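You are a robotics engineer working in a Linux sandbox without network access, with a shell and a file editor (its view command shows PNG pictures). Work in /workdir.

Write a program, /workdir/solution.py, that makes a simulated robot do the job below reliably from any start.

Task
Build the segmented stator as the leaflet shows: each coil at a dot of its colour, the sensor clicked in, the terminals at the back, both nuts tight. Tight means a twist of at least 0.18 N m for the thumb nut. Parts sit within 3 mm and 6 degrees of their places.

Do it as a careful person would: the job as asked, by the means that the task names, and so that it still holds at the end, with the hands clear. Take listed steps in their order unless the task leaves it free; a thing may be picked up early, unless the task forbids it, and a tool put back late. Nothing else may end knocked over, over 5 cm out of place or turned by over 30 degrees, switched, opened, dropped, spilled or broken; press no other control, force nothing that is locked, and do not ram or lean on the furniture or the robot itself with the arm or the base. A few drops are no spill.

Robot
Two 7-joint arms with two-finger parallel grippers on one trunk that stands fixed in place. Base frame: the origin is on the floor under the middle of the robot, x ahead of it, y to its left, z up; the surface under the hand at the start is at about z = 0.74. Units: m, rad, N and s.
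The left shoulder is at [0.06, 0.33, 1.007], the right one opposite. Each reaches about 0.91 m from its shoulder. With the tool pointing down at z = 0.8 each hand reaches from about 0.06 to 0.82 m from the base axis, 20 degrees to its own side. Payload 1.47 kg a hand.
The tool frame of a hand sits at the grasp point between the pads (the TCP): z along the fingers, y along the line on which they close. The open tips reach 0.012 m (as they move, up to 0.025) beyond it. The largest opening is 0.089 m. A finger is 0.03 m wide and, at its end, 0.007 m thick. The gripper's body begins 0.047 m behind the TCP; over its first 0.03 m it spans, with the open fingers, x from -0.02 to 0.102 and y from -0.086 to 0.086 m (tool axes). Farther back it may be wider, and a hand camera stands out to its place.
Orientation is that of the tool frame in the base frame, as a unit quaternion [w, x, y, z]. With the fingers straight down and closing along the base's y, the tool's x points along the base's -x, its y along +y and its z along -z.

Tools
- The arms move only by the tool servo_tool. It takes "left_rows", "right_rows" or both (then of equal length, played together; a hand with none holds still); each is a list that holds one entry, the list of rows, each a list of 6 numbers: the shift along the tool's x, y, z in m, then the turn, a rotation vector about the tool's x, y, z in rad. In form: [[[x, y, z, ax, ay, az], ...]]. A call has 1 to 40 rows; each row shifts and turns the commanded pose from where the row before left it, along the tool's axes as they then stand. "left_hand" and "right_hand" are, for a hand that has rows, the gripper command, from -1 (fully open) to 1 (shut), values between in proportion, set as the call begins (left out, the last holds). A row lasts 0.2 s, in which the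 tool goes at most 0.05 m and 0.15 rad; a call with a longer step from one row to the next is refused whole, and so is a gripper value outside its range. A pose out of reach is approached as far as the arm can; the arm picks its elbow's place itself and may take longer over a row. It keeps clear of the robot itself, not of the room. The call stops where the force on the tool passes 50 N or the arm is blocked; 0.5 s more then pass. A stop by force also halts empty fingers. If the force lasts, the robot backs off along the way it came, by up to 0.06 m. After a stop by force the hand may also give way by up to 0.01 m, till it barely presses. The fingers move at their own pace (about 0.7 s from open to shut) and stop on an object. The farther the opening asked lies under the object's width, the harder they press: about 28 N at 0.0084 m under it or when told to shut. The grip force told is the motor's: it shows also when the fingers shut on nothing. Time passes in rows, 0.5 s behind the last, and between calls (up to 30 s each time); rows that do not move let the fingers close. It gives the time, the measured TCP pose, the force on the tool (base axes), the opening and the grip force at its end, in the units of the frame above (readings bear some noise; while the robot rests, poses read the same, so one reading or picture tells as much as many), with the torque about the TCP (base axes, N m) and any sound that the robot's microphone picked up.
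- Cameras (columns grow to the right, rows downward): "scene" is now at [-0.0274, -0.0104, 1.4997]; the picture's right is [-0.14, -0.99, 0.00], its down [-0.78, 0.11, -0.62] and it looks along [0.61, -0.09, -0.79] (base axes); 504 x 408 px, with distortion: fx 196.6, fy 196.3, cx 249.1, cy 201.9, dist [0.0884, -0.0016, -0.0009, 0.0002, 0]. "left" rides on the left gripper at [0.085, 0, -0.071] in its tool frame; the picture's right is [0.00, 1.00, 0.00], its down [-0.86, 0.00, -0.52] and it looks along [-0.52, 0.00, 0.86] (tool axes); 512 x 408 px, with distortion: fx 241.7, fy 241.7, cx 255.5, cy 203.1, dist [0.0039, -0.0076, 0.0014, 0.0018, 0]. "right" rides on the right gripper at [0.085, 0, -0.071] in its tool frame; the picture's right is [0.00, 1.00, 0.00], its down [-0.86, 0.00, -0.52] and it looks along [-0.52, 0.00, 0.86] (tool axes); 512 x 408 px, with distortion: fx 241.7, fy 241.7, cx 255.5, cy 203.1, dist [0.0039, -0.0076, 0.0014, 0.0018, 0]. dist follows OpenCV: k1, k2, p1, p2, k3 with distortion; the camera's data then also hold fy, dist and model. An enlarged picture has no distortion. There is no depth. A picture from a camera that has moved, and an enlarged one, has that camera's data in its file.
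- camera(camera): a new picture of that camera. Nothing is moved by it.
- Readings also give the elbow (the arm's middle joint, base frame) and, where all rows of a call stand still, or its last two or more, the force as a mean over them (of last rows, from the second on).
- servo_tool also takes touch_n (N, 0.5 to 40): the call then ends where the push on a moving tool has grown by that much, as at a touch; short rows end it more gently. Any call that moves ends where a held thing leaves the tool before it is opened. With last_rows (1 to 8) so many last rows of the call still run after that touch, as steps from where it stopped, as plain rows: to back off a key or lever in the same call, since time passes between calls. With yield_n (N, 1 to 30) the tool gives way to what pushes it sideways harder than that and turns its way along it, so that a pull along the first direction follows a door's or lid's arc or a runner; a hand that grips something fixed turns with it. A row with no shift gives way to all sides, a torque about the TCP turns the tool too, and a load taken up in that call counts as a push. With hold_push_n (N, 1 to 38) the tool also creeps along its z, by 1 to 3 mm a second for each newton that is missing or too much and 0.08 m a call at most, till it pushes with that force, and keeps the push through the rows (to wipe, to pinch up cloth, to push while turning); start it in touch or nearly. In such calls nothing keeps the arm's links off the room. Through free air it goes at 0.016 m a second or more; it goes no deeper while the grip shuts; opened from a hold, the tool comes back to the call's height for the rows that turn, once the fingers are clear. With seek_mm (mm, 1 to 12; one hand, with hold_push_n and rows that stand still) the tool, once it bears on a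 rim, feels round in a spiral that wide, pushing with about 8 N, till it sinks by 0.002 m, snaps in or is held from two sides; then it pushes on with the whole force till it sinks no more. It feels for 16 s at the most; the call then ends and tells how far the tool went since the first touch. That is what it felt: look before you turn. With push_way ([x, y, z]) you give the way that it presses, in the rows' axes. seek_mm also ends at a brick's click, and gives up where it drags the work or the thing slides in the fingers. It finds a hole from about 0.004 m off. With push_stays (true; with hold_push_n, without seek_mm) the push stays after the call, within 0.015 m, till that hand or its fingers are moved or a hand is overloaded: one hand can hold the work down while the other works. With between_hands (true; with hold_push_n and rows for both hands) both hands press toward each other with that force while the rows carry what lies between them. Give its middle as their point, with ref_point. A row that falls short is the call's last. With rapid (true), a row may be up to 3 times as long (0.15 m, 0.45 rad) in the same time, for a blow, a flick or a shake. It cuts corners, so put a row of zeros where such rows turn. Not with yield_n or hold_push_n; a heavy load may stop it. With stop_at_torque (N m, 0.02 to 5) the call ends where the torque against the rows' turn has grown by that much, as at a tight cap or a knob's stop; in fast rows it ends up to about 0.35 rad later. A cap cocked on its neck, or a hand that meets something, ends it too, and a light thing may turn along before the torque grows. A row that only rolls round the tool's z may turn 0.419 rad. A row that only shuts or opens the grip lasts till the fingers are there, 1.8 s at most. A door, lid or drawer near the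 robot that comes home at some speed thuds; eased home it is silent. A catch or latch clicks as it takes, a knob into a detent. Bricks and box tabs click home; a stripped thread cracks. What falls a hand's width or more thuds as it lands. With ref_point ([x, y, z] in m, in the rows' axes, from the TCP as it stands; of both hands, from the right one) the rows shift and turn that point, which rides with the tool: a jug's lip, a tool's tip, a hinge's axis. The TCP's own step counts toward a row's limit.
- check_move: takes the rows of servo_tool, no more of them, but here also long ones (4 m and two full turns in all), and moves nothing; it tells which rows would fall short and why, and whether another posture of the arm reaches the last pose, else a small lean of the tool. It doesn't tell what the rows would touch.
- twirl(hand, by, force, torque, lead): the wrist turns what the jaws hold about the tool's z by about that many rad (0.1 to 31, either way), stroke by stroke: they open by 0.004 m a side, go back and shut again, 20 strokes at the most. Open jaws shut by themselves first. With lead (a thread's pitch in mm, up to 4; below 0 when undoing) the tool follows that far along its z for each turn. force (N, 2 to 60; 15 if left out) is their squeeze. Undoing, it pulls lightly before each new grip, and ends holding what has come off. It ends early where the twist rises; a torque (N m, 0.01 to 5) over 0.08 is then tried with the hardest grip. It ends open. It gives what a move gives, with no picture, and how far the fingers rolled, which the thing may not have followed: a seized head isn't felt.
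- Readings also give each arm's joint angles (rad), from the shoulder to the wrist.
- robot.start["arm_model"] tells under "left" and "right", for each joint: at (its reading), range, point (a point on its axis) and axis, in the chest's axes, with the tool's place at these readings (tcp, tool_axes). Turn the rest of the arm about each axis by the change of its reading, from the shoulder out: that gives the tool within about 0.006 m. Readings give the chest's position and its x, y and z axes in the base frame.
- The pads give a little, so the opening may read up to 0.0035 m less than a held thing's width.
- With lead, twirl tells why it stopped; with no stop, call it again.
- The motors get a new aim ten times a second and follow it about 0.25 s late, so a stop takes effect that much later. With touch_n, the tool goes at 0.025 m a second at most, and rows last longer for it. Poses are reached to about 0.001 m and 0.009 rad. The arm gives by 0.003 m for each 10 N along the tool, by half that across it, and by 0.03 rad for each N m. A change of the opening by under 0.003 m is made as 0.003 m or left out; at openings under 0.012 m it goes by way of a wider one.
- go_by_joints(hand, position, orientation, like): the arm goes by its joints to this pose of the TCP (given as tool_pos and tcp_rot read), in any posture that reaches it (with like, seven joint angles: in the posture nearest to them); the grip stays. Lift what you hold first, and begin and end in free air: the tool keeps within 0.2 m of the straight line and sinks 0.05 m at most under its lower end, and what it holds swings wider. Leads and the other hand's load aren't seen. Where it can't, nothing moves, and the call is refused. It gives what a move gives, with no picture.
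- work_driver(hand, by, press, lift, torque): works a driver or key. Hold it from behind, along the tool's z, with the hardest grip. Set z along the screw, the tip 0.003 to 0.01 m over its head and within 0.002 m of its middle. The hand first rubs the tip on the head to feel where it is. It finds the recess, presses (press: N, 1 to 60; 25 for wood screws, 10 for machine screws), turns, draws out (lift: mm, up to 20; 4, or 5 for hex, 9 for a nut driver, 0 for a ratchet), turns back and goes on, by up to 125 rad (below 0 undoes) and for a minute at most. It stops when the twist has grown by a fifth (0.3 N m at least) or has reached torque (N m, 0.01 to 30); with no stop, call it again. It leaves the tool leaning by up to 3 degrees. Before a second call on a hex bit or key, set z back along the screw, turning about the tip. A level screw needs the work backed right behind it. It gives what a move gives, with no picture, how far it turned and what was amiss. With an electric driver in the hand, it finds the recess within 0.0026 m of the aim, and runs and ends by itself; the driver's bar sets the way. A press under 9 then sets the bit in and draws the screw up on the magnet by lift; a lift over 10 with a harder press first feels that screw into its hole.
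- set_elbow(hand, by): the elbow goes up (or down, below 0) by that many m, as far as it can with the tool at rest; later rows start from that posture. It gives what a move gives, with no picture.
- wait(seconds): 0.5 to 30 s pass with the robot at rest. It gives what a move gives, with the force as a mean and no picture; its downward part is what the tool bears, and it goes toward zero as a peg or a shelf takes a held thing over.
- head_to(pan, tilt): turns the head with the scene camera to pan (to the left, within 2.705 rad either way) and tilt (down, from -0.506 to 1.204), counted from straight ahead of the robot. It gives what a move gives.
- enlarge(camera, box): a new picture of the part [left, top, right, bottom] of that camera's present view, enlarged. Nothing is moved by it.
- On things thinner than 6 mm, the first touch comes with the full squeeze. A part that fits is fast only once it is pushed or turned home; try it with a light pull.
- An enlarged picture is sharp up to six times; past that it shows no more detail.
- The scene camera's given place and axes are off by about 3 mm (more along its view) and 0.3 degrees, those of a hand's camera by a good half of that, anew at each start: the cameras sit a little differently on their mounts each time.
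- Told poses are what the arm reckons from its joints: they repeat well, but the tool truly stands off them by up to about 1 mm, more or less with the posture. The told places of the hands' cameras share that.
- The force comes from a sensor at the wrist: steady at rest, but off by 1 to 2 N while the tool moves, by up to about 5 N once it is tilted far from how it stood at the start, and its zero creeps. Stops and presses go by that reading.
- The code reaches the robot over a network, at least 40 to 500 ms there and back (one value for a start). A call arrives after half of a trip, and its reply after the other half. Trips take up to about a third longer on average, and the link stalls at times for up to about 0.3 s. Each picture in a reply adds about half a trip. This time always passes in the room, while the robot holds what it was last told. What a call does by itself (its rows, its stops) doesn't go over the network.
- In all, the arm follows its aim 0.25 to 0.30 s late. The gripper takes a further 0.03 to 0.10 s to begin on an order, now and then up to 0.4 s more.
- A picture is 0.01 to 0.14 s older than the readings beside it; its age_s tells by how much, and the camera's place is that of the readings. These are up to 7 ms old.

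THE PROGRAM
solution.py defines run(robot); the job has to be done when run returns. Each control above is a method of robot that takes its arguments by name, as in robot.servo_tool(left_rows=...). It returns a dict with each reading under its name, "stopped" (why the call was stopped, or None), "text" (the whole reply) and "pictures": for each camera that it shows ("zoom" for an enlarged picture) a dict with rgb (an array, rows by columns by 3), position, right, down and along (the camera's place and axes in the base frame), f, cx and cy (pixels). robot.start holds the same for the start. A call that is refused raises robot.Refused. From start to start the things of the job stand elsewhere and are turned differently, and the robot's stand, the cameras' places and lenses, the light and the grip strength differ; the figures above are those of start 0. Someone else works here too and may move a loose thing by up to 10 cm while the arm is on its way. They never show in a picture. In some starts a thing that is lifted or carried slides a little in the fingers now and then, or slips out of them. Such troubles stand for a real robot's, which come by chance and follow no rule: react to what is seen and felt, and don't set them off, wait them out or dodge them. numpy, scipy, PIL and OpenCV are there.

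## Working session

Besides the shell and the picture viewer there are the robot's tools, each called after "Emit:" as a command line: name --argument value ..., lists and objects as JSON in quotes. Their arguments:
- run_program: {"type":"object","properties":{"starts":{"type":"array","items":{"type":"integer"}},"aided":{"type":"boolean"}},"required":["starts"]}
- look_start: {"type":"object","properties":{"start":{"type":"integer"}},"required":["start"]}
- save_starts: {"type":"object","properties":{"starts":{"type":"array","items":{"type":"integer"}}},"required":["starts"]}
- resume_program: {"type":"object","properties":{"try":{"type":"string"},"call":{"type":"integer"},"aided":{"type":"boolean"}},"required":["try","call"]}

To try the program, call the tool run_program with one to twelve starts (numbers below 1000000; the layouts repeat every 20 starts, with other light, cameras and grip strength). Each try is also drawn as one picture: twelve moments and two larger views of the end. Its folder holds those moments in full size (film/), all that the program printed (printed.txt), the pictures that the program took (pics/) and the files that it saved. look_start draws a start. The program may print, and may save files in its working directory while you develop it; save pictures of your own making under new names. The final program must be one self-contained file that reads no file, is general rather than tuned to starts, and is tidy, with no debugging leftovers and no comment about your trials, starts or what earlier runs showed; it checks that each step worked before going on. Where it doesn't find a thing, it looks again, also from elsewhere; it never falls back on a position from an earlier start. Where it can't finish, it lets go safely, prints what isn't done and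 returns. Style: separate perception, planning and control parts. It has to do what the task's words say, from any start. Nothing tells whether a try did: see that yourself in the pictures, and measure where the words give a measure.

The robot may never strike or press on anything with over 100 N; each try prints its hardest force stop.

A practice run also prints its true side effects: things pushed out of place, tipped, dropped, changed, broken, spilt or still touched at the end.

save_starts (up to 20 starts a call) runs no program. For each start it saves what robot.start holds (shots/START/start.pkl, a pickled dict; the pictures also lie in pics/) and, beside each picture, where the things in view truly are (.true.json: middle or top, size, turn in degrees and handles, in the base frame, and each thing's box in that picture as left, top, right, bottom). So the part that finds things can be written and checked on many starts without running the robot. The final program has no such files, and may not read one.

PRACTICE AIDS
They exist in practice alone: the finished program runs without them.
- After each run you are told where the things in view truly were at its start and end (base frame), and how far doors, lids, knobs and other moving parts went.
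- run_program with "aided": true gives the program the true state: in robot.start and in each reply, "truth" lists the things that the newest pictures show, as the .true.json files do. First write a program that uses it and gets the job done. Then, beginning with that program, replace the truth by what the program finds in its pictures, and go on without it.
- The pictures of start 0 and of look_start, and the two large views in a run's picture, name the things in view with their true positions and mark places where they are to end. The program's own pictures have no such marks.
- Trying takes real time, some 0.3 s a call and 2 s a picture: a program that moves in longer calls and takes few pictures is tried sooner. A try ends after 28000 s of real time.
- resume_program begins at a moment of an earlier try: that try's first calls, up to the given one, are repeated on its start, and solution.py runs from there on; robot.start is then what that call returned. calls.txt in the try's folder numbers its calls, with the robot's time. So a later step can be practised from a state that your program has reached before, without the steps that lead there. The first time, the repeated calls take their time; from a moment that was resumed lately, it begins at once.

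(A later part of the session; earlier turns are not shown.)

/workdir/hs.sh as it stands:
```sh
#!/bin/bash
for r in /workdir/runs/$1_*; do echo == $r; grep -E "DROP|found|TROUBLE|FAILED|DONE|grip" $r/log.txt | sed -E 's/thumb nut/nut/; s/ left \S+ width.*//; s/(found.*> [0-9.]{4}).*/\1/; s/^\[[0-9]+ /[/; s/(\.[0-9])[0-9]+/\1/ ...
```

```bash
cd /workdir; ./hs.sh 029
```

```text
== /workdir/runs/029_start113
[c66 v24] grip nut left 0.0 0.0
[c68 v24] DROP nut 5 13 <[408, -28, 835] y50 t8>
[c87 v32] found nut <[396, -52, 751] y60 t0> 0.9
[c96 v34] grip nut left 1.0 1.6
[c98 v34] DROP nut 3 10 <[447, -22, 866] y49 t2>
[c117 v42] found nut <[464, -34, 765] y-19 t91> 0.6
[c127 v44] grip nut left 10 12.3
[c128 v44] TROUBLE the nut can't be put in place as it is held
[c128 v44] TROUBLE there is no place to put the nut down
[c128 v44] TROUBLE there is no place to put the nut down
[c128 v44] TROUBLE there is no place to put the nut down
[c128 v44] TROUBLE there is no place to put the nut down
[c128 v44] FAILED left nut 2 the thumb nut could not be fitted (the thumb nut has left the fingers, the thumb 
[c128 v44] FAILED aside there is no place to put the nut down
[c128 v44] TROUBLE there is no place to put the nut down
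[c128 v44] TROUBLE there is no place to put the nut down
[c128 v44] TROUBLE there is no place to put the nut down
[c128 v44] TROUBLE there is no place to put the nut down
[c128 v44] FAILED right nut 0 the thumb nut could not be fitted (there is no place to put the thumb nut down)
[c128 v44] FAILED aside there is no place to put the nut down
[c128 v44] TROUBLE there is no place to put the nut down
[c128 v44] TROUBLE there is no place to put the nut down
[c128 v44] TROUBLE there is no place to put the nut down
[c128 v44] TROUBLE there is no place to put the nut down
[c128 v44] FAILED sensor 0 the sensor could not be fitted (there is no place to put the nut down)
[c128 v44] FAILED aside there is no place to put the nut down
[c128 v44] TROUBLE there is no place to put the nut down
[c128 v44] TROUBLE there is no place to put the nut down
[c128 v44] TROUBLE there is no place to put the nut down
[c128 v44] TROUBLE there is no place to put the nut down
[c128 v44] FAILED grey ring 0 the grey ring could not be fitted (there is no place to put the nut down)
[c128 v44] FAILED aside there is no place to put the nut down
[c128 v44] TROUBLE there is no place to put the nut down
[c128 v44] TROUBLE there is no place to put the nut down
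[c128 v44] TROUBLE there is no place to put the nut down
[c128 v44] TROUBLE there is no place to put the nut down
[c128 v44] FAILED black ring 0 the black ring could not be fitted (there is no place to put the nut down)
[c128 v44] FAILED aside there is no place to put the nut down
[c128 v44] TROUBLE there is no place to put the nut down
[c128 v44] TROUBLE there is no place to put the nut down
[c128 v44] TROUBLE there is no place to put the nut down
[c128 v44] TROUBLE there is no place to put the nut down
[c128 v44] FAILED yellow ring 0 the yellow ring could not be fitted (there is no place to put the nut down)
[c128 v44] FAILED aside there is no place to put the nut down
[c128 v44] TROUBLE there is no place to put the nut down
[c128 v44] TROUBLE there is no place to put the nut down
[c128 v44] TROUBLE there is no place to put the nut down
[c128 v44] TROUBLE there is no place to put the nut down
[c128 v44] FAILED red ring 0 the red ring could not be fitted (there is no place to put the nut down)
[c128 v44] FAILED aside there is no place to put the nut down
== /workdir/runs/029_start115
[c66 v24] grip nut left 0.0 0.0
[c68 v24] DROP nut 4 12 <[408, -34, 833] y-9 t8>
[c88 v32] found nut <[388, -25, 745] y-133 t179> 0.9
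[c96 v34] grip nut left 8 9.9
[c109 v37] TROUBLE the nut is no longer where it was seen
[c126 v45] found nut <[364, -179, 751] y28 t0> 1.0
[c135 v47] grip nut left 0.0 0.0
[c136 v47] TROUBLE the fingers closed to 0 mm at the nut
[c141 v49] TROUBLE the nut is no longer where it was seen
[c158 v57] found nut <[381, -130, 751] y49 t0> 1.0
[c166 v61] found sensor <[275, -87, 747] y-100 t89> 0.9
[c175 v63] grip nut left 0.0 0.0
[c177 v63] DROP nut 4 12 <[445, -61, 864] y12 t3>
[c195 v71] found nut <[430, -44, 756] y58 t179> 0.9
[c204 v73] grip nut left 9.0 9.0
[c223 v76] grip nut right 9 11.4
[c239 v79] grip nut right 8.5 9.9
[c255 v82] grip nut right 0.0 0.0
[c257 v82] DROP nut 4 12 <[447, -66, 864] y121 t1>
[c276 v90] found nut <[316, 35, 757] y-22 t91> 0.9
[c285 v92] grip nut right 0.0 0.0
[c291 v93] DONE left nut
[c307 v96] grip nut right 0.0 0.0
[c309 v96] DROP nut 0 11 <[373, -137, 807] y115 t7>
[c329 v104] found nut <[344, -88, 749] y-15 t179> 0.8
[c346 v108] grip nut right 9.0 9.0
[c362 v111] grip nut right 9 10.2
[c366 v112] TROUBLE the nut can't be put in place as it is held
[c383 v115] grip nut right 6.7 7.0
[c399 v118] grip nut right 0.0 0.0
[c401 v118] DROP nut 14 23 <[398, -133, 814] y149 t1>
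[c420 v124] found nut <[354, -123, 747] y-20 t169> 0.9
[c429 v126] grip nut right 8 9.1
[c443 v129] TROUBLE the nut is no longer where it was seen
[c459 v137] found nut <[377, -188, 751] y43 t0> 0.9
[c468 v139] grip nut right 0.0 0.0
[c488 v147] found nut <[464, -219, 751] y-31 t0> 1.0
[c497 v149] grip nut right 0.0 0.0
[c540 v169] found nut <[252, -200, 753] y-98 t88> 0.8
[c550 v171] grip nut left 8.5 9.9
[c566 v174] grip nut left 0.0 0.0
[c572 v175] DONE right nut
[c589 v178] grip sensor left 1.0 1.4
[c591 v178] DROP sensor 14 29 <[249, -59, 796] y-160 t47>
[c611 v186] found sensor <[282, -43, 747] y21 t91> 0.9
[c620 v188] grip sensor left 1.0 1.4
[c622 v188] DROP sensor 15 36 <[337, -78, 794] y-96 t58>
[c642 v196] found sensor <[354, -19, 749] y84 t80> 0.9
[c650 v200] found red coil <[297, 51, 770] y-2 t0> 0.8
[c659 v202] grip sensor left 1.0 1.4
[c661 v202] DROP sensor 0 26 <[353, -16, 817] y82 t88>
[c681 v210] found sensor <[352, -7, 751] y45 t179> 0.9
[c690 v212] grip yellow coil left 0.0 0.0
[c707 v215] grip nut left 9.3 11.7
[c721 v218] TROUBLE the nut is no longer where it was seen
[c729 v220] grip blue coil left 0.0 0.0
[c746 v223] grip red coil left 0.0 0.0
[c764 v226] grip blue coil left 0.0 0.0
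[c772 v227] TROUBLE no hand has room to take the sensor
[c789 v235] found sensor <[352, -7, 751] y37 t179> 0.8
[c789 v235] TROUBLE no hand has room to take the sensor
[c805 v243] found sensor <[352, -7, 751] y82 t179> 0.9
[c805 v243] TROUBLE no hand has room to take the sensor
[c821 v251] found sensor <[352, -7, 751] y82 t179> 0.9
[c821 v251] TROUBLE no hand has room to take the sensor
[c821 v251] FAILED sensor 3 the sensor could not be fitted (the sensor has left the fingers, the nut is no lon
[c830 v253] grip grey ring left 0.0 0.0
[c832 v253] DROP grey ring 11 22 <[540, 6, 872] y74 t3>
[c843 v257] found grey ring <[559, 4, 751] y-129 t5> 0.4
[c843 v257] found grey ring <[560, 2, 757] y-129 t9> 0.5
[c852 v259] grip grey ring left 0.0 0.7
[c854 v259] DROP grey ring 0 8 <[560, 0, 868] y-129 t11>
[c865 v263] found grey ring <[576, -19, 753] y65 t8> 0.8
[c874 v265] grip grey ring left 0.0 1.2
[c880 v266] DONE grey ring
[c897 v269] grip black ring left 0.0 0.0
[c899 v269] DROP black ring 0 11 <[336, -319, 825] y-179 t3>
[c912 v273] found black ring <[333, -320, 758] y-177 t0> 0.8
[c921 v275] grip black ring right 0.0 0.0
[c923 v275] DROP black ring 0 11 <[336, -326, 818] y175 t5>
[c935 v279] found black ring <[333, -330, 758] y-3 t0> 0.8
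[c944 v281] grip black ring right 0.0 0.0
[c950 v282] DONE black ring
[c967 v285] grip yellow ring right 0.8 0.8
[c969 v285] DROP yellow ring 1 9 <[592, -278, 885] y-2 t13>
[c980 v289] found yellow ring <[566, -287, 754] y6 t7> 0.9
[c989 v291] grip yellow ring right 0.8 0.8
[c991 v291] DROP yellow ring 0 9 <[567, -289, 844] y6 t8>
[c1003 v295] found yellow ring <[563, -292, 754] y5 t8> 0.9
[c1012 v297] grip yellow ring right 0.8 0.8
[c1018 v298] DONE yellow ring
[c1037 v301] grip red ring right 0.0 0.0
[c1039 v301] DROP red ring 0 17 <[295, -543, 824] y16 t15>
[c1051 v305] found red ring <[296, -543, 754] y18 t9> 0.8
[c1060 v307] grip red ring right 0.0 0.0
[c1062 v307] DROP red ring 0 17 <[294, -545, 829] y23 t7>
[c1074 v311] found red ring <[296, -545, 754] y23 t8> 0.8
[c1083 v313] grip red ring right 0.0 0.0
[c1089 v314] DONE red ring
== /workdir/runs/029_start118
[c66 v24] grip nut left 0.0 0.0
[c68 v24] DROP nut 1 11 <[351, -52, 785] y-120 t4>
[c88 v32] found nut <[351, -74, 757] y82 t89> 0.8
[c97 v34] grip nut left 6.7 7.0
[c113 v37] grip nut left 0.0 0.0
[c115 v37] DROP nut 2 14 <[399, -222, 812] y32 t0>
[c134 v45] found nut <[258, -193, 744] y-110 t179> 0.9
[c143 v47] grip nut left 0.0 0.0
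[c145 v47] DROP nut 7 13 <[450, -54, 860] y109 t9>
[c165 v55] found nut <[309, -28, 745] y-10 t179> 0.8
[c174 v57] grip nut left 8 9.1
[c189 v60] TROUBLE the nut is no longer where it was seen
[c205 v68] found nut <[370, -238, 751] y-13 t0> 1.0
[c214 v70] grip nut right 0.0 0.0
[c224 v71] DONE left nut
[c241 v74] grip nut right 0.0 0.0
[c243 v74] DROP nut 3 9 <[379, -237, 809] y-2 t0>
[c263 v82] found nut <[379, -238, 751] y-40 t0> 1.0
[c272 v84] grip nut right 0.0 0.0
[c274 v84] DROP nut 1 10 <[394, -243, 809] y-16 t7>
[c294 v92] found nut <[443, -246, 757] y-148 t179> 0.9
[c302 v94] TROUBLE the fingers met something 3 mm over their place at the nut
[c313 v96] TROUBLE the fingers met something 4 mm over their place at the nut
[c331 v100] grip nut left 9.0 9.0
[c346 v103] TROUBLE the fingers met something 15 mm over their place at the nut
[c358 v105] grip nut left 8 9.4
[c362 v106] TROUBLE the nut can't be put in place as it is held
[c377 v109] TROUBLE the nut is no longer where it was seen
[c394 v117] found nut <[334, -65, 755] y-91 t0> 0.9
[c404 v119] grip nut right 0.0 0.0
[c406 v119] DROP nut 1 14 <[349, -72, 785] y74 t3>
[c426 v127] found nut <[350, -74, 755] y-147 t0> 0.9
[c435 v129] grip nut right 0.0 0.0
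[c441 v130] DONE right nut
[c458 v133] grip sensor right 1.9 1.9
[c460 v133] DROP sensor 0 22 <[272, -163, 784] y107 t90>
[c480 v141] found sensor <[252, -114, 747] y98 t90> 0.9
[c489 v143] grip sensor right 1.0 1.4
[c491 v143] DROP sensor 2 29 <[240, -125, 783] y109 t86>
[c511 v151] found sensor <[254, -111, 747] y105 t91> 0.9
[c520 v153] grip sensor right 1.0 1.4
[c522 v153] DROP sensor 14 27 <[314, -223, 800] y149 t30>
[c542 v161] found sensor <[369, -255, 764] y-18 t89> 0.8
[c550 v165] found nut <[368, -255, 751] y-137 t1> 1.0
[c559 v167] grip sensor right 1.9 2.2
[c566 v168] DONE sensor
[c583 v171] grip grey ring right 0.0 0.0
[c585 v171] DROP grey ring 6 11 <[552, -64, 874] y176 t0>
[c595 v175] found grey ring <[565, -54, 754] y172 t7> 0.8
[c604 v177] grip grey ring right 0.0 0.6
[c606 v177] DROP grey ring 1 7 <[560, -65, 869] y172 t3>
[c617 v181] found grey ring <[569, -67, 754] y-172 t8> 0.8
[c626 v183] grip grey ring right 0.0 0.8
[c632 v184] DONE grey ring
[c649 v187] grip black ring right 0.0 0.0
[c651 v187] DROP black ring 0 11 <[337, -368, 824] y179 t2>
[c663 v191] found black ring <[339, -370, 758] y0 t0> 0.8
[c672 v193] grip black ring right 0.0 0.0
[c674 v193] DROP black ring 0 11 <[335, -369, 828] y2 t9>
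[c686 v197] found black ring <[332, -368, 758] y3 t0> 0.8
[c695 v199] grip black ring right 0.0 0.0
[c701 v200] DONE black ring
[c718 v203] grip yellow ring right 0.0 0.0
[c720 v203] DROP yellow ring 1 7 <[510, -296, 869] y-5 t8>
[c731 v207] found yellow ring <[527, -330, 758] y5 t10> 0.9
[c740 v209] grip yellow ring right 0.0 0.0
[c742 v209] DROP yellow ring 0 8 <[525, -332, 880] y5 t12>
[c753 v213] found yellow ring <[528, -342, 759] y7 t0> 0.9
[c762 v215] grip yellow ring right 0.0 0.0
[c774 v216] DONE yellow ring
[c791 v219] grip red ring right 0.0 0.0
[c793 v219] DROP red ring 0 16 <[371, -612, 823] y-58 t17>
[c805 v223] found red ring <[372, -593, 757] y-56 t12> 0.8
[c814 v225] grip red ring right 0.0 0.0
[c816 v225] DROP red ring 2 15 <[407, -552, 829] y-43 t13>
[c828 v229] found red ring <[403, -544, 759] y-46 t0> 0.8
[c837 v231] grip red ring right 0.0 0.0
[c843 v232] DONE red ring
```

```bash
cd /workdir && grep -B1 -A30 "force on the tool" runs/029_start118/texts.txt | grep -E "^== |stopped" | grep -B1 -v -E "changed by as much|^==" | head; grep -E "c(29[0-9]|3[0-6][0-9]) " runs/029_start118/log.txt | cut -c1-170; grep -E "c(76[0-9]|77[0-9]) " runs/029_start118/log.txt | cut -c1-170
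```

```text
== c774 servo_tool {'right_rows': 8, 'touch_n': np.float64(5.000359165517748)}
stopped in row 3 (right hand): the force on the tool passed its limit at 50 N (the readings are from after the stop); the commanded pose is now the measured one
[598 c294 v92] found thumb nut <[443.4, -246.5, 757.5] y-148.1 t179.6> 0.92 [0.4452, -0.2472, 0.7542]
[619 c299 v94] seen thumb nut <[444.0, -247.2, 756.5] y74.3 t179.3> 0.92 [0.57, -0.66, -1.04]
[619 c299 v94] post None
[634 c302 v94] TROUBLE the fingers met something 3 mm over their place at the thumb nut
[649 c304 v94] late [-0.08, -1.33, 1.11]
[650 c305 v94] then [-0.28, -1.53, 1.01]
[652 c307 v95] late [-0.18, -1.32, -0.29]
[653 c308 v95] then [-0.38, -1.32, -0.49]
[653 c309 v96] seen thumb nut <[443.9, -246.7, 756.5] y-161.9 t179.1> 0.92 [-0.07, 0.44, 0.02]
[653 c309 v96] post None
[662 c310 v96] late [0.9, -1.54, 0.17]
[663 c311 v96] then [0.4, -1.44, -0.03]
[668 c313 v96] TROUBLE the fingers met something 4 mm over their place at the thumb nut
[683 c315 v96] late [1.02, -2.19, -0.4]
[684 c316 v96] then [1.52, -2.19, -0.1]
[686 c318 v97] late [1.42, -1.65, -1.5]
[687 c319 v97] then [1.12, -1.45, -1.5]
[687 c320 v98] seen thumb nut <[442.8, -246.7, 756.2] y109.2 t178.8> 0.92 [-1.16, 0.0, -0.3]
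[687 c320 v98] post None
[703 c327 v100] seen thumb nut <[442.0, -246.6, 756.4] y-69.1 t179.4> 0.8826 [-0.73, 0.15, 0.16]
[703 c327 v100] post <[421.5, -239.1, 764.0] y0.0 t0.0>
[720 c331 v100] grip thumb nut left 9.00 9.00 left 0.12 width 25.20 [-0.9, -0.9, 1.7] [0.98, 1.03, 0.0, 1.02, -0.0, 1.11, 0.89]
[726 c335 v101] held 0.8713 [0.82, -0.56, -1.18] [-0.22, 1.33, -0.01] 25.20 [1.08, 0.84, 0.0, 1.32, 0.0, 0.97, 1.08]
[730 c337 v101] put [0.0, 0.0] height 0.00 left 1.49 [-1.0, -0.9, 2.5] [-0.93, 0.35]
[743 c343 v103] seen thumb nut <[368.2, -250.4, 743.9] y-65.5 t179.6> 0.93 [-1.81, -0.4, -1.12]
[743 c343 v103] post None
[759 c346 v103] TROUBLE the fingers met something 15 mm over their place at the thumb nut
[772 c348 v103] late [-1.84, 0.68, -0.68]
[773 c349 v103] then [-1.34, 0.98, -0.18]
[775 c351 v104] late [-1.29, 1.7, -0.08]
[776 c352 v104] then [-1.39, 1.7, 0.12]
[776 c353 v105] seen thumb nut <[368.7, -250.2, 743.9] y-1.2 t2.9> 0.94 [0.54, 0.15, -1.27]
[776 c353 v105] post <[416.2, -241.7, 764.0] y0.0 t0.0>
[788 c354 v105] late [-1.35, 1.33, 1.04]
[789 c355 v105] then [-1.15, 1.33, 0.74]
[796 c358 v105] grip thumb nut left 8 9.49 left 0.31 width 25.20 [2.5, -0.8, -0.7] [1.15, 1.0, -0.02, 2.04, 0.12, -1.08, 0.0]
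[805 c362 v106] held 0.8739 [-0.98, -0.51, 1.46] [-0.05, 2.82, -0.15] 25.20 [1.25, 0.64, -0.26, 1.89, 1.81, 0.48, 1.02]
[805 c362 v106] TROUBLE the thumb nut can't be put in place as it is held
[815 c364 v106] late [-1.11, -0.31, -1.2]
[816 c365 v106] then [-1.11, -0.31, -1.3]
[817 c367 v107] held 0.7500 [0.52, 0.18, -0.38] [-0.21, 0.35, -0.48] 25.20 [1.38, 0.98, -0.37, 1.26, -0.08, 1.68, -0.51]
[820 c369 v107] put [0.0, 0.0] height 11.50 left -0.85 [-2.0, -1.5, -1.7] [-1.11, 0.08]
[1554 c762 v215] grip yellow ring right 0.00 0.00 left -0.58 width 20.40 [-0.3, 1.2, -0.6] [-0.05, 0.39, -0.04, 2.13, 0.02, 0.61, -0.76]
[1559 c766 v216] held 0.94 [-0.24, -0.44, 0.03] [0.25, -0.27, 0.07] 20.40 [0.18, 0.12, 0.1, 2.14, -0.02, 0.88, -0.23]
[1559 c766 v216] dots 9 [-0.07, -0.05, 0.0] -0.01 0.04
[1562 c768 v216] put [0.0, 0.0] height 0.00 left 12.19 [-1.6, 1.1, -2.4] [-0.2, 0.04]
[1565 c770 v216] put [0.0, 0.0] height 0.00 left 27.69 [-0.4, 0.9, -1.9] [0.6, -0.46]
[1567 c772 v216] put [0.8, 0.0] height 0.00 left 26.19 [-2.5, 1.4, -0.6] [-0.9, 0.14]
[1571 c774 v216] put [-0.8, 0.0] height 0.00 left 0.09 [-3.3, 2.1, -1.1] [0.3, -0.06]
[1571 c774 v216] DONE yellow ring
[1576 c778 v217] held 0.93 [-0.14, -0.04, -0.22] [0.57, -0.19, -0.03] 20.40 [-0.03, 0.25, -0.09, 2.23, 0.03, 0.65, -0.14]
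```

```bash
cd /workdir; ls; wc -l src/*; cat build.sh; cat ed.py
```

```text
base0.py
build.sh
cal1.py
data
dev.py
devtail.py
dimfit.py
ed.py
explore2.py
explore3.py
explore4.py
hs.sh
kin_test.py
meas.py
mont.py
my
off.py
pics
reach0.py
runs
shots
sm.py
solution.py
src
src_021
src_022
src_026
src_old
start0
t1.py
t10.py
t11.py
t12.py
t13.py
t14.py
t15.py
t16.py
t17.py
t18.py
t2.py
t3.py
t4.py
t5.py
t6.py
t7.py
t8.py
t9.py
vv.py
x1.py
x2.py
x_drop.py
x_lay.py
x_many.py
x_now.py
   111 src/a_head.py
   359 src/b_shapes.py
   233 src/c_view.py
   478 src/d_find.py
    98 src/e_kin.py
   323 src/f_plan.py
   146 src/g_ctrl.py
   562 src/h_job.py
  2310 total
#!/bin/bash
# ./build.sh [extra.py]  -> dev build ; ./build.sh final -> clean build
cd /workdir
if [ "$1" = final ]; then cat src/*.py | grep -vE '^\s*(for .*: )?log\(' > solution.py; else cat src/*.py devtail.py $1 > solution.py; fi
python -c "
import time;t=time.time();exec(open('/workdir/solution.py').read());print('ok',round(time.time()-t,1),'s',len(open('/workdir/solution.py').readlines()),'lines')"
A,B,C,D,E,F,G,H=['/workdir/src/'+n+'.py' for n in 'a_head b_shapes c_view d_find e_kin f_plan g_ctrl h_job'.split()]
def sub(path, old, new):
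    s=open(path).read()
    assert s.count(old)==1, (s.count(old), path, old)
    open(path,'w').write(s.replace(old,new))
def block(path,start,end,new):
    s=open(path).read(); assert s.count(start)==1,(s.count(start),start)
    i=s.index(start); j=s.index(end,i+1) if end else len(s); open(path,'w').write(s[:i]+new+s[j:])
```

```bash
cd /workdir; cat src/a_head.py src/b_shapes.py
```

```text
"""Builds the segmented stator of the leaflet with two arms.

The file has five parts: shapes of the things, perception, planning, control
and the steps of the job. Lengths are in m, angles in rad, forces in N. A pose
is a 4 x 4 matrix in the base frame, and `a_in_b` is the pose of a in b's frame.
"""
import itertools
from dataclasses import dataclass, replace
from functools import cached_property, lru_cache, partial

import cv2
import numpy as np
from scipy import ndimage
from scipy.optimize import least_squares
from scipy.spatial import ConvexHull, KDTree
from scipy.spatial.transform import Rotation

MM = 0.001
DEG = np.pi / 180
X, Y, UP = np.eye(3)
norm = np.linalg.norm
inv = np.linalg.inv


class Trouble(Exception):
    """A step did not work; the text says what was seen or felt."""


def pose(place=(0, 0, 0), turn=(0, 0, 0)):
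    """Pose from a place and a rotation vector or matrix."""
    matrix = np.eye(4)
    turn = np.asarray(turn, float)
    matrix[:3, :3] = turn if turn.ndim == 2 else cv2.Rodrigues(turn)[0]
    matrix[:3, 3] = place
    return matrix


def shift(x=0.0, y=0.0, z=0.0):
    return pose((x, y, z))


def spin(x=0.0, y=0.0, z=0.0):
    return pose(turn=(x, y, z))


def level(place, yaw=0.0):
    return pose(place, (0, 0, yaw))


def raised(frame, height):
    return shift(z=height) @ frame


def carry(frame, points):
    return np.asarray(points, float) @ frame[:3, :3].T + frame[:3, 3]


def turn_of(frame):
    return Rotation.from_matrix(frame[:3, :3]).as_rotvec()


def yaw_of(frame):
    return np.arctan2(frame[1, 0] - frame[0, 1], frame[0, 0] + frame[1, 1])


def tilt_of(frame):
    return np.arccos(np.clip(frame[2, 2], -1, 1))


def unit(vector):
    return vector / np.maximum(norm(vector, axis=-1, keepdims=True), 1e-12)


def wrap(angle):
    return (angle + np.pi) % (2 * np.pi) - np.pi


def apart(a, b):
    """Level distance between two poses."""
    return norm(a[:2, 3] - b[:2, 3])


def heading(angle):
    return np.array([np.cos(angle), np.sin(angle), 0.0])


def all_round(step):
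    return np.arange(0, 2 * np.pi - 1e-6, step)


def pointing(way):
    """A turn that brings z to a way."""
    return spin(z=np.arctan2(way[1], way[0])) @ spin(y=np.arctan2(norm(way[:2]), way[2]))


def tilts(step, widest):
    """Turns that bring z to all ways up to an angle from straight up, about a step apart."""
    return [spin(z=yaw) @ spin(y=tilt) for tilt in np.arange(0, widest + 1e-6, step)
            for yaw in all_round(2 * np.pi / max(1, round(2 * np.pi * np.sin(tilt) / step)))]


def circle(radius, z=0.0, count=48, centre=(0, 0), start=0.0, end=2 * np.pi):
    angles = start + (end - start) * (np.arange(count) + 0.5) / count
    return np.c_[centre[0] + radius * np.cos(angles), centre[1] + radius * np.sin(angles), np.full(count, z)]


def lattice(*axes):
    return np.stack(np.meshgrid(*axes, indexing="ij"), -1).reshape(-1, len(axes)).astype(float)


DOWN = spin(y=np.pi)


# =============================================================================
# Shapes of the things and of the hand
# =============================================================================

class Shape:
    """Convex solids, points on their surfaces, and the edges and the skin that a picture can show.

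    An edge point is a row of 12 numbers: its place, the edge's way and the
    normals of the two faces that meet there. `roughness` is how far a true
    edge may lie from it. A point of the skin is a place and a normal.
    """

    def __init__(self, roughness=0.35 * MM):
        self.roughness = roughness
        self.solids = []
        self.points = np.zeros((0, 3))
        self.edges = np.zeros((0, 12))
        self.skin = np.zeros((0, 6))

    def add_points(self, points):
        points = np.vstack([self.points, points])
        self.points = points[np.unique(np.round(points / (1.5 * MM)), axis=0, return_index=True)[1]]
        return self

    def solid(self, corners, spacing=None, joint=np.zeros(3)):
        """Adds a convex solid; with a spacing, it is looked for. Its face toward `joint` sits flush on another solid."""
        hull = ConvexHull(corners)
        self.solids.append(planes_of(corners))
        points, rows = [corners[hull.vertices]], [self.edges]
        for face, neighbours in enumerate(hull.neighbors):
            for other in neighbours[neighbours > face]:
                first, second = sorted(hull.equations[[face, other], :3], key=lambda normal: normal @ joint)
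                a, b = corners[np.intersect1d(hull.simplices[face], hull.simplices[other])]
                points.append(np.linspace(a, b, int(norm(b - a) / (3 * MM)) + 2))
                if spacing and first @ second < 0.9999:
                    second = unit(0.1 * joint - first) if second @ joint > 0.99 else second
                    count = int(round(norm(b - a) / spacing + 0.2))
                    for along in (np.arange(count) + 0.5) / max(count, 1):
                        rows.append(np.r_[a + along * (b - a), unit(b - a), first, second][None])
        self.edges = np.vstack(rows)
        if spacing:
            self.skin = np.vstack([self.skin, skin_of(hull)])
        return self.add_points(np.vstack(points))

    def wall(self, line, low, high, inward=False):
        """Adds the edges of an upright wall along a line that runs to the left round the thing."""
        ways = unit(np.gradient(line, axis=0, edge_order=2))
        sides = np.cross(ways, UP) * (-1 if inward else 1)
        for z, face in ((high, UP), (low, -UP)):
            places = np.c_[line[:, :2], np.full(len(line), z)]
            self.edges = np.vstack([self.edges, np.c_[places, ways, np.tile(face, (len(line), 1)), sides]])
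            self.add_points(places)
        return self

    @cached_property
    def hull(self):
        return planes_of(self.points)

    def lowest(self, frame):
        return carry(frame, self.points)[:, 2].min()


def planes_of(corners):
    return np.unique(ConvexHull(corners).equations.round(6), axis=0)


def skin_of(hull):
    """Places and normals on a hull, evenly scattered."""
    triangles, random = hull.points[hull.simplices], np.random.default_rng(0)
    areas = np.cumsum(norm(np.cross(triangles[:, 1] - triangles[:, 0], triangles[:, 2] - triangles[:, 0]), axis=1)) / 2
    faces = np.searchsorted(areas, np.arange(0, areas[-1], 2 * MM ** 2))
    return np.c_[np.einsum("ni,nij->nj", random.dirichlet((1, 1, 1), len(faces)), triangles[faces]), hull.equations[faces, :3]]


def prism(outline, *heights):
    return np.array([(x, y, z) for z in heights for x, y in outline], float)


def lathe(*profile, centre=(0, 0), count=32):
    return np.vstack([circle(radius, z, count, centre) for radius, z in profile])


def mirrored(*half):
    return list(half) + [(x, -y) for x, y in half if y]


# The housing's frame is in the middle of its rim, x toward the back.
ROUGH_TABLE_Z = 0.74
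RIM_HEIGHT = 48 * MM
DOT_RADIUS, DOT_SIZE = 56.7 * MM, 3 * MM
SLOT_ANGLES = (15 + 30 * np.arange(12)) * DEG
PLATE_TOP, SLOT_FLOOR, MANDREL_TOP = -38 * MM, -36 * MM, -12 * MM
STUD_RADIUS, STUD_TOP = 66 * MM, 52 * MM
SOCKET = np.array([-69.3, 0.0, 0.0]) * MM

# A coil's frame is in its middle, x toward its wide back.
COIL_HALF, COIL_LENGTH, COIL_RADIUS = 26 * MM, 24 * MM, 39.5 * MM

# A ring's frame is in the middle of its top, with the ears on y.
RING_OUTER, RING_INNER = 55.8 * MM, 38.05 * MM
RING_THICKNESS = {"black": 5 * MM, "red": 5 * MM, "yellow": 5 * MM, "blue": 5 * MM, "grey": 6 * MM}
RING_TOPS = dict(zip(RING_THICKNESS, SLOT_FLOOR + 2 * COIL_HALF + np.cumsum(list(RING_THICKNESS.values()))))
TERMINALS = {"red": 30 * DEG, "yellow": 0.0, "blue": -30 * DEG}

# The frames of the nut and the sensor are in the middle of what is gripped, z up.
NUT_RADIUS, NUT_HALF, NUT_HUB, NUT_FOOT = 12.8 * MM, 5 * MM, 6.5 * MM, 11 * MM
THREAD_PITCH, THREAD_START = 1 * MM, STUD_TOP + NUT_FOOT - 4.2 * MM
SENSOR_RADIUS, SENSOR_HALF, SENSOR_TIP = 6.9 * MM, 10.75 * MM, 28 * MM
PIN_CORNERS = lathe((1.9 * MM, -SENSOR_TIP), (1.9 * MM, -SENSOR_HALF), count=12)
POST_RADIUS, POST_HEIGHT = 7 * MM, 24 * MM


def housing_shape():
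    """The housing on its plate, and the leaflet's stand behind it."""
    shape = Shape()
    shape.add_points(lattice(np.arange(-86, 87, 4) * MM, np.arange(-86, 87, 4) * MM, [PLATE_TOP]))
    shape.add_points(lattice([190], np.arange(-160, 161, 6), np.arange(-48, 200, 6)) * MM)
    shape.add_points(lathe(*[(r * MM, 0) for r in (52, 56, 60)], *[(61 * MM, -z * MM) for z in range(4, 40, 4)], count=120))
    shape.add_points(lathe(*[(r * MM, MANDREL_TOP) for r in range(3, 28, 4)], count=48))
    for angle in all_round(30 * DEG):
        ends = [radius * heading(angle + side * 15 * DEG)[:2] for radius in (54 * MM, 61 * MM) for side in (-1, 1)]
        shape.solid(prism(ends, PLATE_TOP, 0))
    shape.solid(lathe((8.7 * MM, PLATE_TOP), (8.7 * MM, 0), centre=SOCKET, count=16))
    for centre in ((0, STUD_RADIUS), (0, -STUD_RADIUS)):
        shape.solid(lathe((8 * MM, PLATE_TOP), (8 * MM, 0), centre=centre, count=16))
        shape.solid(lathe((3.2 * MM, 0), (3.2 * MM, STUD_TOP), centre=centre, count=12))
    for centre in lattice([-78 * MM, 78 * MM], [-78 * MM, 78 * MM]):
        shape.add_points(circle(4.5 * MM, PLATE_TOP + 4 * MM, 8, centre))
    return shape


def coil_shape():
    """Painted caps, flanges and a label round the bare shoe, yoke and winding."""
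    shoe = mirrored((-12.0, 6.4), (-9.85, 6.85))
    shoe_end = mirrored((-11.2, 5.9), (-9.85, 6.1))
    yoke = mirrored((4.95, 11.7), (10.3, 13.1), (11.6, 6.5), (12.0, 0))
    yoke_end = mirrored((5.25, 10.9), (9.8, 12.3), (10.8, 6.3), (11.2, 0))
    shape = Shape()
    for wide, narrow in ((shoe, shoe_end), (yoke, yoke_end)):
        shape.solid(np.vstack([prism(wide, 17.3, 25.2), prism(narrow, 26)]) * MM, 1.2 * MM, -UP)
        shape.solid(np.vstack([prism(wide, -19, -25.2), prism(narrow, -26)]) * MM, 1.2 * MM, UP)
        shape.solid(prism(wide, -19, 17.3) * MM)
    for flange in (mirrored((-9.85, 6.9), (-9.0, 7.2)), mirrored((4.05, 10.45), (4.95, 10.75))):
        shape.solid(prism(flange, -25.6, 25.6) * MM, 2 * MM)
    shape.solid(prism(mirrored((-6.5, 5.45), (1.5, 7.55)), 24.7, 25.2) * MM, 1.2 * MM)
    winding, winding_end = mirrored((-8.3, 6.2), (3.9, 9.2)), mirrored((-8.3, 3.5), (3.9, 5.5))
    return shape.solid(np.vstack([prism(winding, -20, 20), prism(winding_end, -24, 24)]) * MM)


def hoop_shape():
    """A ring without its ears."""
    return Shape().wall(circle(RING_OUTER, 0, 72), -5 * MM, 0).wall(circle(RING_INNER, 0, 60), -5 * MM, 0, inward=True)


def lug_angles(colour):
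    """Where a ring has its ears and its terminal."""
    return np.sort([-90 * DEG, 90 * DEG] + ([TERMINALS[colour]] if colour in TERMINALS else []))


def ring_shape(colour):
    wall = (0.2 * MM - RING_THICKNESS[colour], -0.6 * MM)
    shape, lugs = Shape().wall(circle(RING_INNER, 0, 60), *wall, inward=True), lug_angles(colour)
    for start, end in zip(lugs, [*lugs[1:], lugs[0] + 2 * np.pi]):
        shape.wall(circle(RING_OUTER, 0, int((end - start) / 0.06), (0, 0), start + 0.19, end - 0.19), *wall)
    shape.add_points(lathe((43 * MM, 0), (49 * MM, 0), (RING_OUTER, 0), count=90))
    for side in (-1, 1):
        centre = (0, side * STUD_RADIUS)
        shape.wall(circle(9.35 * MM, 0, 26, centre, side * np.pi / 2 - 2.0, side * np.pi / 2 + 2.0), *wall)
        shape.wall(circle(3.9 * MM, 0, 16, centre), *wall, inward=True)
    if colour in TERMINALS:
        centre = STUD_RADIUS * heading(TERMINALS[colour])
        shape.solid(lathe((7.2 * MM, wall[0]), (7.2 * MM, wall[1]), centre=centre, count=16))
        shape.solid(lathe((5.3 * MM, 0), (5.3 * MM, 13 * MM), centre=centre, count=16))
        shape.solid(lathe((3.5 * MM, 0), (3.5 * MM, 24 * MM), centre=centre, count=8))
    return shape


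def nut_shape():
    shape = Shape(0.55 * MM).solid(lathe((NUT_RADIUS, -NUT_HALF), (NUT_RADIUS, NUT_HALF), count=96), 0.9 * MM)
    shape.solid(lathe((NUT_HUB, -NUT_FOOT), (NUT_HUB, -NUT_HALF), count=24), 1.5 * MM)
    return shape.wall(circle(3.3 * MM, 0, 32), -NUT_FOOT, NUT_HALF, inward=True)


def sensor_shape():
    radius, half = SENSOR_RADIUS, SENSOR_HALF
    body = lathe((radius - MM, -half), (radius, MM - half), (radius, half - MM), (radius - MM, half))
    return Shape().solid(body, 1.2 * MM).solid(PIN_CORNERS)


def finger_reach(width):
    """How far the finger tips stand beyond the TCP at an opening."""
    return np.sqrt((55 * MM) ** 2 - (width / 2 - 9 * MM) ** 2) - 29.85 * MM


@dataclass
class HandShape:
    """The hand in the tool frame; its last solid is the camera."""
    corners: np.ndarray
    points: np.ndarray
    solids: list


@lru_cache(maxsize=None)
def hand_shape(width):
    half, tip = width / 2 / MM, finger_reach(width) / MM
    finger = [lattice((-15, 15), (half, half + 7), (tip - 43, tip)),
              lattice((-8, 8), (half + 7, half + 13.5), (tip - 50, tip - 6)),
              lattice((-15, 15), (half + 3, half + 19), (tip - 72, tip - 39)),
              np.vstack([lattice((-10, 10), (half + 7, half + 19), (tip - 42,)),
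                         lattice((-10, 10), (half + 7, min(half + 54, 87)), (tip - 66, tip - 80))])]
    body = [np.vstack([lattice((-24, 24), (-54, 54), (-47,)), lattice((-38, 38), (-56, 56), (-150,))]),
            lattice((-45, 45), (-45, 45), (-340, -150)),
            lattice((64, 104), (-19, 19), (-125, -66))]
    parts = [corners * (1, side, 1) * MM for corners in finger for side in (1, -1)] + [corners * MM for corners in body]
    points = np.vstack([np.linspace(corners[:, None], corners, 5).reshape(-1, 3) for corners in parts])
    return HandShape(np.vstack(parts), points, [planes_of(corners) for corners in parts])


@dataclass(eq=False)
class Grasp:
    """The tool's pose in a thing's frame, the width there and its cost.

    `fitting` tells whether the thing can be fitted in this grasp, and `spare`
    how far short of their place the fingers may stop and still hold it.
    """
    tool: np.ndarray
    width: float
    cost: float
    fitting: bool
    spare: float


def pinch(tips, way, across, width, cost=0.0, fitting=True, spare=2.8 * MM):
    """Both grasps that bring the middle of the finger tips to a point."""
    way = unit(np.asarray(way, float))
    tool = pose(np.asarray(tips) - way * finger_reach(width), np.c_[np.cross(across, way), across, way])
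    return [Grasp(tool @ spin(z=roll), width, cost, fitting, spare) for roll in (0, np.pi)]


def leaning(side, angle):
    """The way of a hand that comes from a thing's top and leans toward a side."""
    return -np.cos(angle) * UP - np.sin(angle) * np.asarray(side, float)


def cornered(corner, way, side):
    """Where the middle of leaning finger tips is when their corner on a side is at a point."""
    return corner - 15 * MM * unit(np.round(side - (side @ way) * way, 9))


def coil_grasps():
    """From the top to fit it, from a flank to stand it up, end to end to roll it over, and by the flanks for want of room."""
    grasps = []
    for aside in (0, 3, -3, 6, -6):
        grasps += pinch((0, aside * MM, COIL_HALF - 9 * MM), -UP, X, COIL_LENGTH, abs(aside) / 10)
    for flank, (twist, depth) in itertools.product((1, -1), ((8, 5.4), (0, 2.2))):
        across, side = heading(-flank * twist * DEG), flank * heading((90 - flank * twist) * DEG)
        for lean, height in itertools.product((45, 55, 35, 20, 70, 90, 110, 125, 135, 160), (4, 15, -8)):
            way = leaning(side, lean * DEG)
            cost = 5 + abs(lean % 90 - 45) / 30 * (lean != 90) + abs(height - 2) / 15 + (depth < 3)
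            grasps += pinch(cornered((height * UP - depth * side) * MM, way, -side), way, across, COIL_LENGTH, cost, False, 1.5 * MM)
    for angle, depth, aside in itertools.product(all_round(15 * DEG) + 7.5 * DEG, (7, 2, -2.5), (0, 5, -5)):
        way = heading(angle)
        grasps += pinch((depth * way + aside * np.cross(UP, way)) * MM, way, UP, 2 * COIL_HALF, 6 + (7 - depth) / 6 + abs(aside) / 8, False)
    for way, tips, width in ((X, 10.5, 26), (X, 4, 20.5), (X, -3, 16), (-X, -2, 26)):
        for lean, height in itertools.product((90, 70, 110), (0, 10, -10)):
            tilted = leaning(-way, lean * DEG)
            corner = (tips * X + height * UP) * MM
            grasps += pinch(cornered(corner, tilted, way), tilted, Y, width * MM, 10 + abs(lean - 90) / 10 + abs(height) / 10, False)
    return grasps


def ring_grasps(colour):
    grasps = []
    width = RING_OUTER - np.sqrt(RING_INNER ** 2 - (15 * MM) ** 2)
    for angle in all_round(15 * DEG):
        out, along = heading(angle), heading(angle + np.pi / 2)
        if np.abs(wrap(angle - lug_angles(colour))).min() > 29 * DEG:
            middle = (RING_OUTER - width / 2) * out
            for depth in (5.0, 4.2):
                grasps += pinch(middle - depth * MM * UP, -UP, out, width, 5.0 - depth, spare=(depth - 3.3) * MM)
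            for side, lean in itertools.product((along, -along), (25, 50)):
                way = leaning(side, lean * DEG)
                grasps += pinch(cornered(middle + 4 * MM * side - 11 * MM * UP, way, -UP), way, out, width - MM, 6 + lean / 25, False)
    return grasps


def nut_grasps():
    """From the top to fit it, leaning to stand it up or turn it over, and for want of room off its middle, by its faces or its hub."""
    grasps, width = [], 2 * NUT_RADIUS
    for angle, depth in itertools.product(all_round(30 * DEG)[:6], (4, 0)):
        grasps += pinch(-depth * MM * UP, -UP, heading(angle), width, (4 - depth) / 4)
    for angle in all_round(30 * DEG):
        side, across = heading(angle), heading(angle + np.pi / 2)
        for lean, aside in itertools.product((0, 20, 45, 90, 180), (0, 11)):
            way = leaning(side, lean * DEG)
            grasps += pinch(3 * MM * way + aside * MM * np.cross(way, across), way, across, width, 6 + lean / 60 + aside / 6, False)
        for lean, cost in ((110, 8), (120, 9)):
            way = leaning(side, lean * DEG)
            grasps += pinch(cornered((3.6 * UP - 2.5 * side) * MM, way, UP), way, across, width, cost, False, 1.5 * MM)
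        grasps += pinch(7.5 * MM * side, -side, UP, 2 * NUT_HALF, 10, False, 1.5 * MM)
        for aside in (0, 11):
            grasps += pinch(aside * MM * side - (NUT_HALF + MM) * UP, UP, across, 2 * NUT_HUB, 11, False, 1.5 * MM)
    return grasps


def sensor_grasps():
    grasps = []
    for angle in all_round(30 * DEG)[:6]:
        grasps += pinch(-2 * MM * UP, -UP, heading(angle), 2 * SENSOR_RADIUS)
    for lean, along, depth in itertools.product((45, 55, 35, 90, 135), (2, -3, 7, -8, 12), (5.4, 3.5)):
        way = leaning(X, lean * DEG)
        corner = np.array([-depth, 0, along]) * MM
        tips = corner if lean == 90 else cornered(corner, way, -X)
        cost = 1 + abs(lean - 45) / 15 + abs(along - 2) / 5 + (5.4 - depth) / 2
        grasps += pinch(tips, way, Y, 2 * SENSOR_RADIUS, cost, lean < 60 and abs(along - 2) < 6)
    for along in (19, -19):
        grasps += pinch(np.array([-5.4, 0, along]) * MM, -X, Y, 2 * SENSOR_RADIUS, 9, False)
    return grasps + pinch(np.array([-5.0, 0, -28]) * MM, -X, Y, 4 * MM, 10, False)


@dataclass(eq=False)
class Kind:
    """A sort of part.

    `rests` are the turns in which it can lie, from the handiest one on, and
    `heart` is the middle of its paint.
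    """
    name: str
    paint: str
    shape: Shape
    grasps: list
    rests: list
    count: int = 1
    heart: tuple = (0, 0, 0)
    round: bool = False
    hollow: bool = False

    def resting(self, rest, place, yaw):
        """Its pose on a level surface at a place."""
        return level(np.asarray(place) - self.shape.lowest(rest) * UP, yaw) @ rest


def make_kinds():
    on_side = [spin(x=side * np.pi / 2) @ spin(z=side * 16.3 * DEG) for side in (1, -1)] + [spin(y=np.pi / 2)]
    coil, grasps = coil_shape(), coil_grasps()
    coils = {colour: Kind(f"{colour} coil", colour, coil, grasps, [np.eye(4)] + on_side, 4, (MM, 0, 23 * MM))
             for colour in ("red", "yellow", "blue")}
    rings = {colour: Kind(f"{colour} ring", colour, ring_shape(colour), ring_grasps(colour), [np.eye(4)], hollow=True)
             for colour in RING_THICKNESS}
    sensor = Kind("sensor", "green", sensor_shape(), sensor_grasps(), [spin(y=-np.pi / 2), np.eye(4)], round=True)
    nut = Kind("thumb nut", "brass", nut_shape(), nut_grasps(), [spin(y=-a * DEG) for a in (0, 43, 65, 75, 90, 180)], 2, round=True)
    return coils, rings, sensor, nut


COILS, RINGS, SENSOR, NUT = make_kinds()
HOUSING, HOOP, PIN = housing_shape(), hoop_shape(), Shape().solid(PIN_CORNERS, MM)
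POST = Shape().solid(lathe((POST_RADIUS, -POST_HEIGHT), (POST_RADIUS, 0), count=16), 2 * MM)
```

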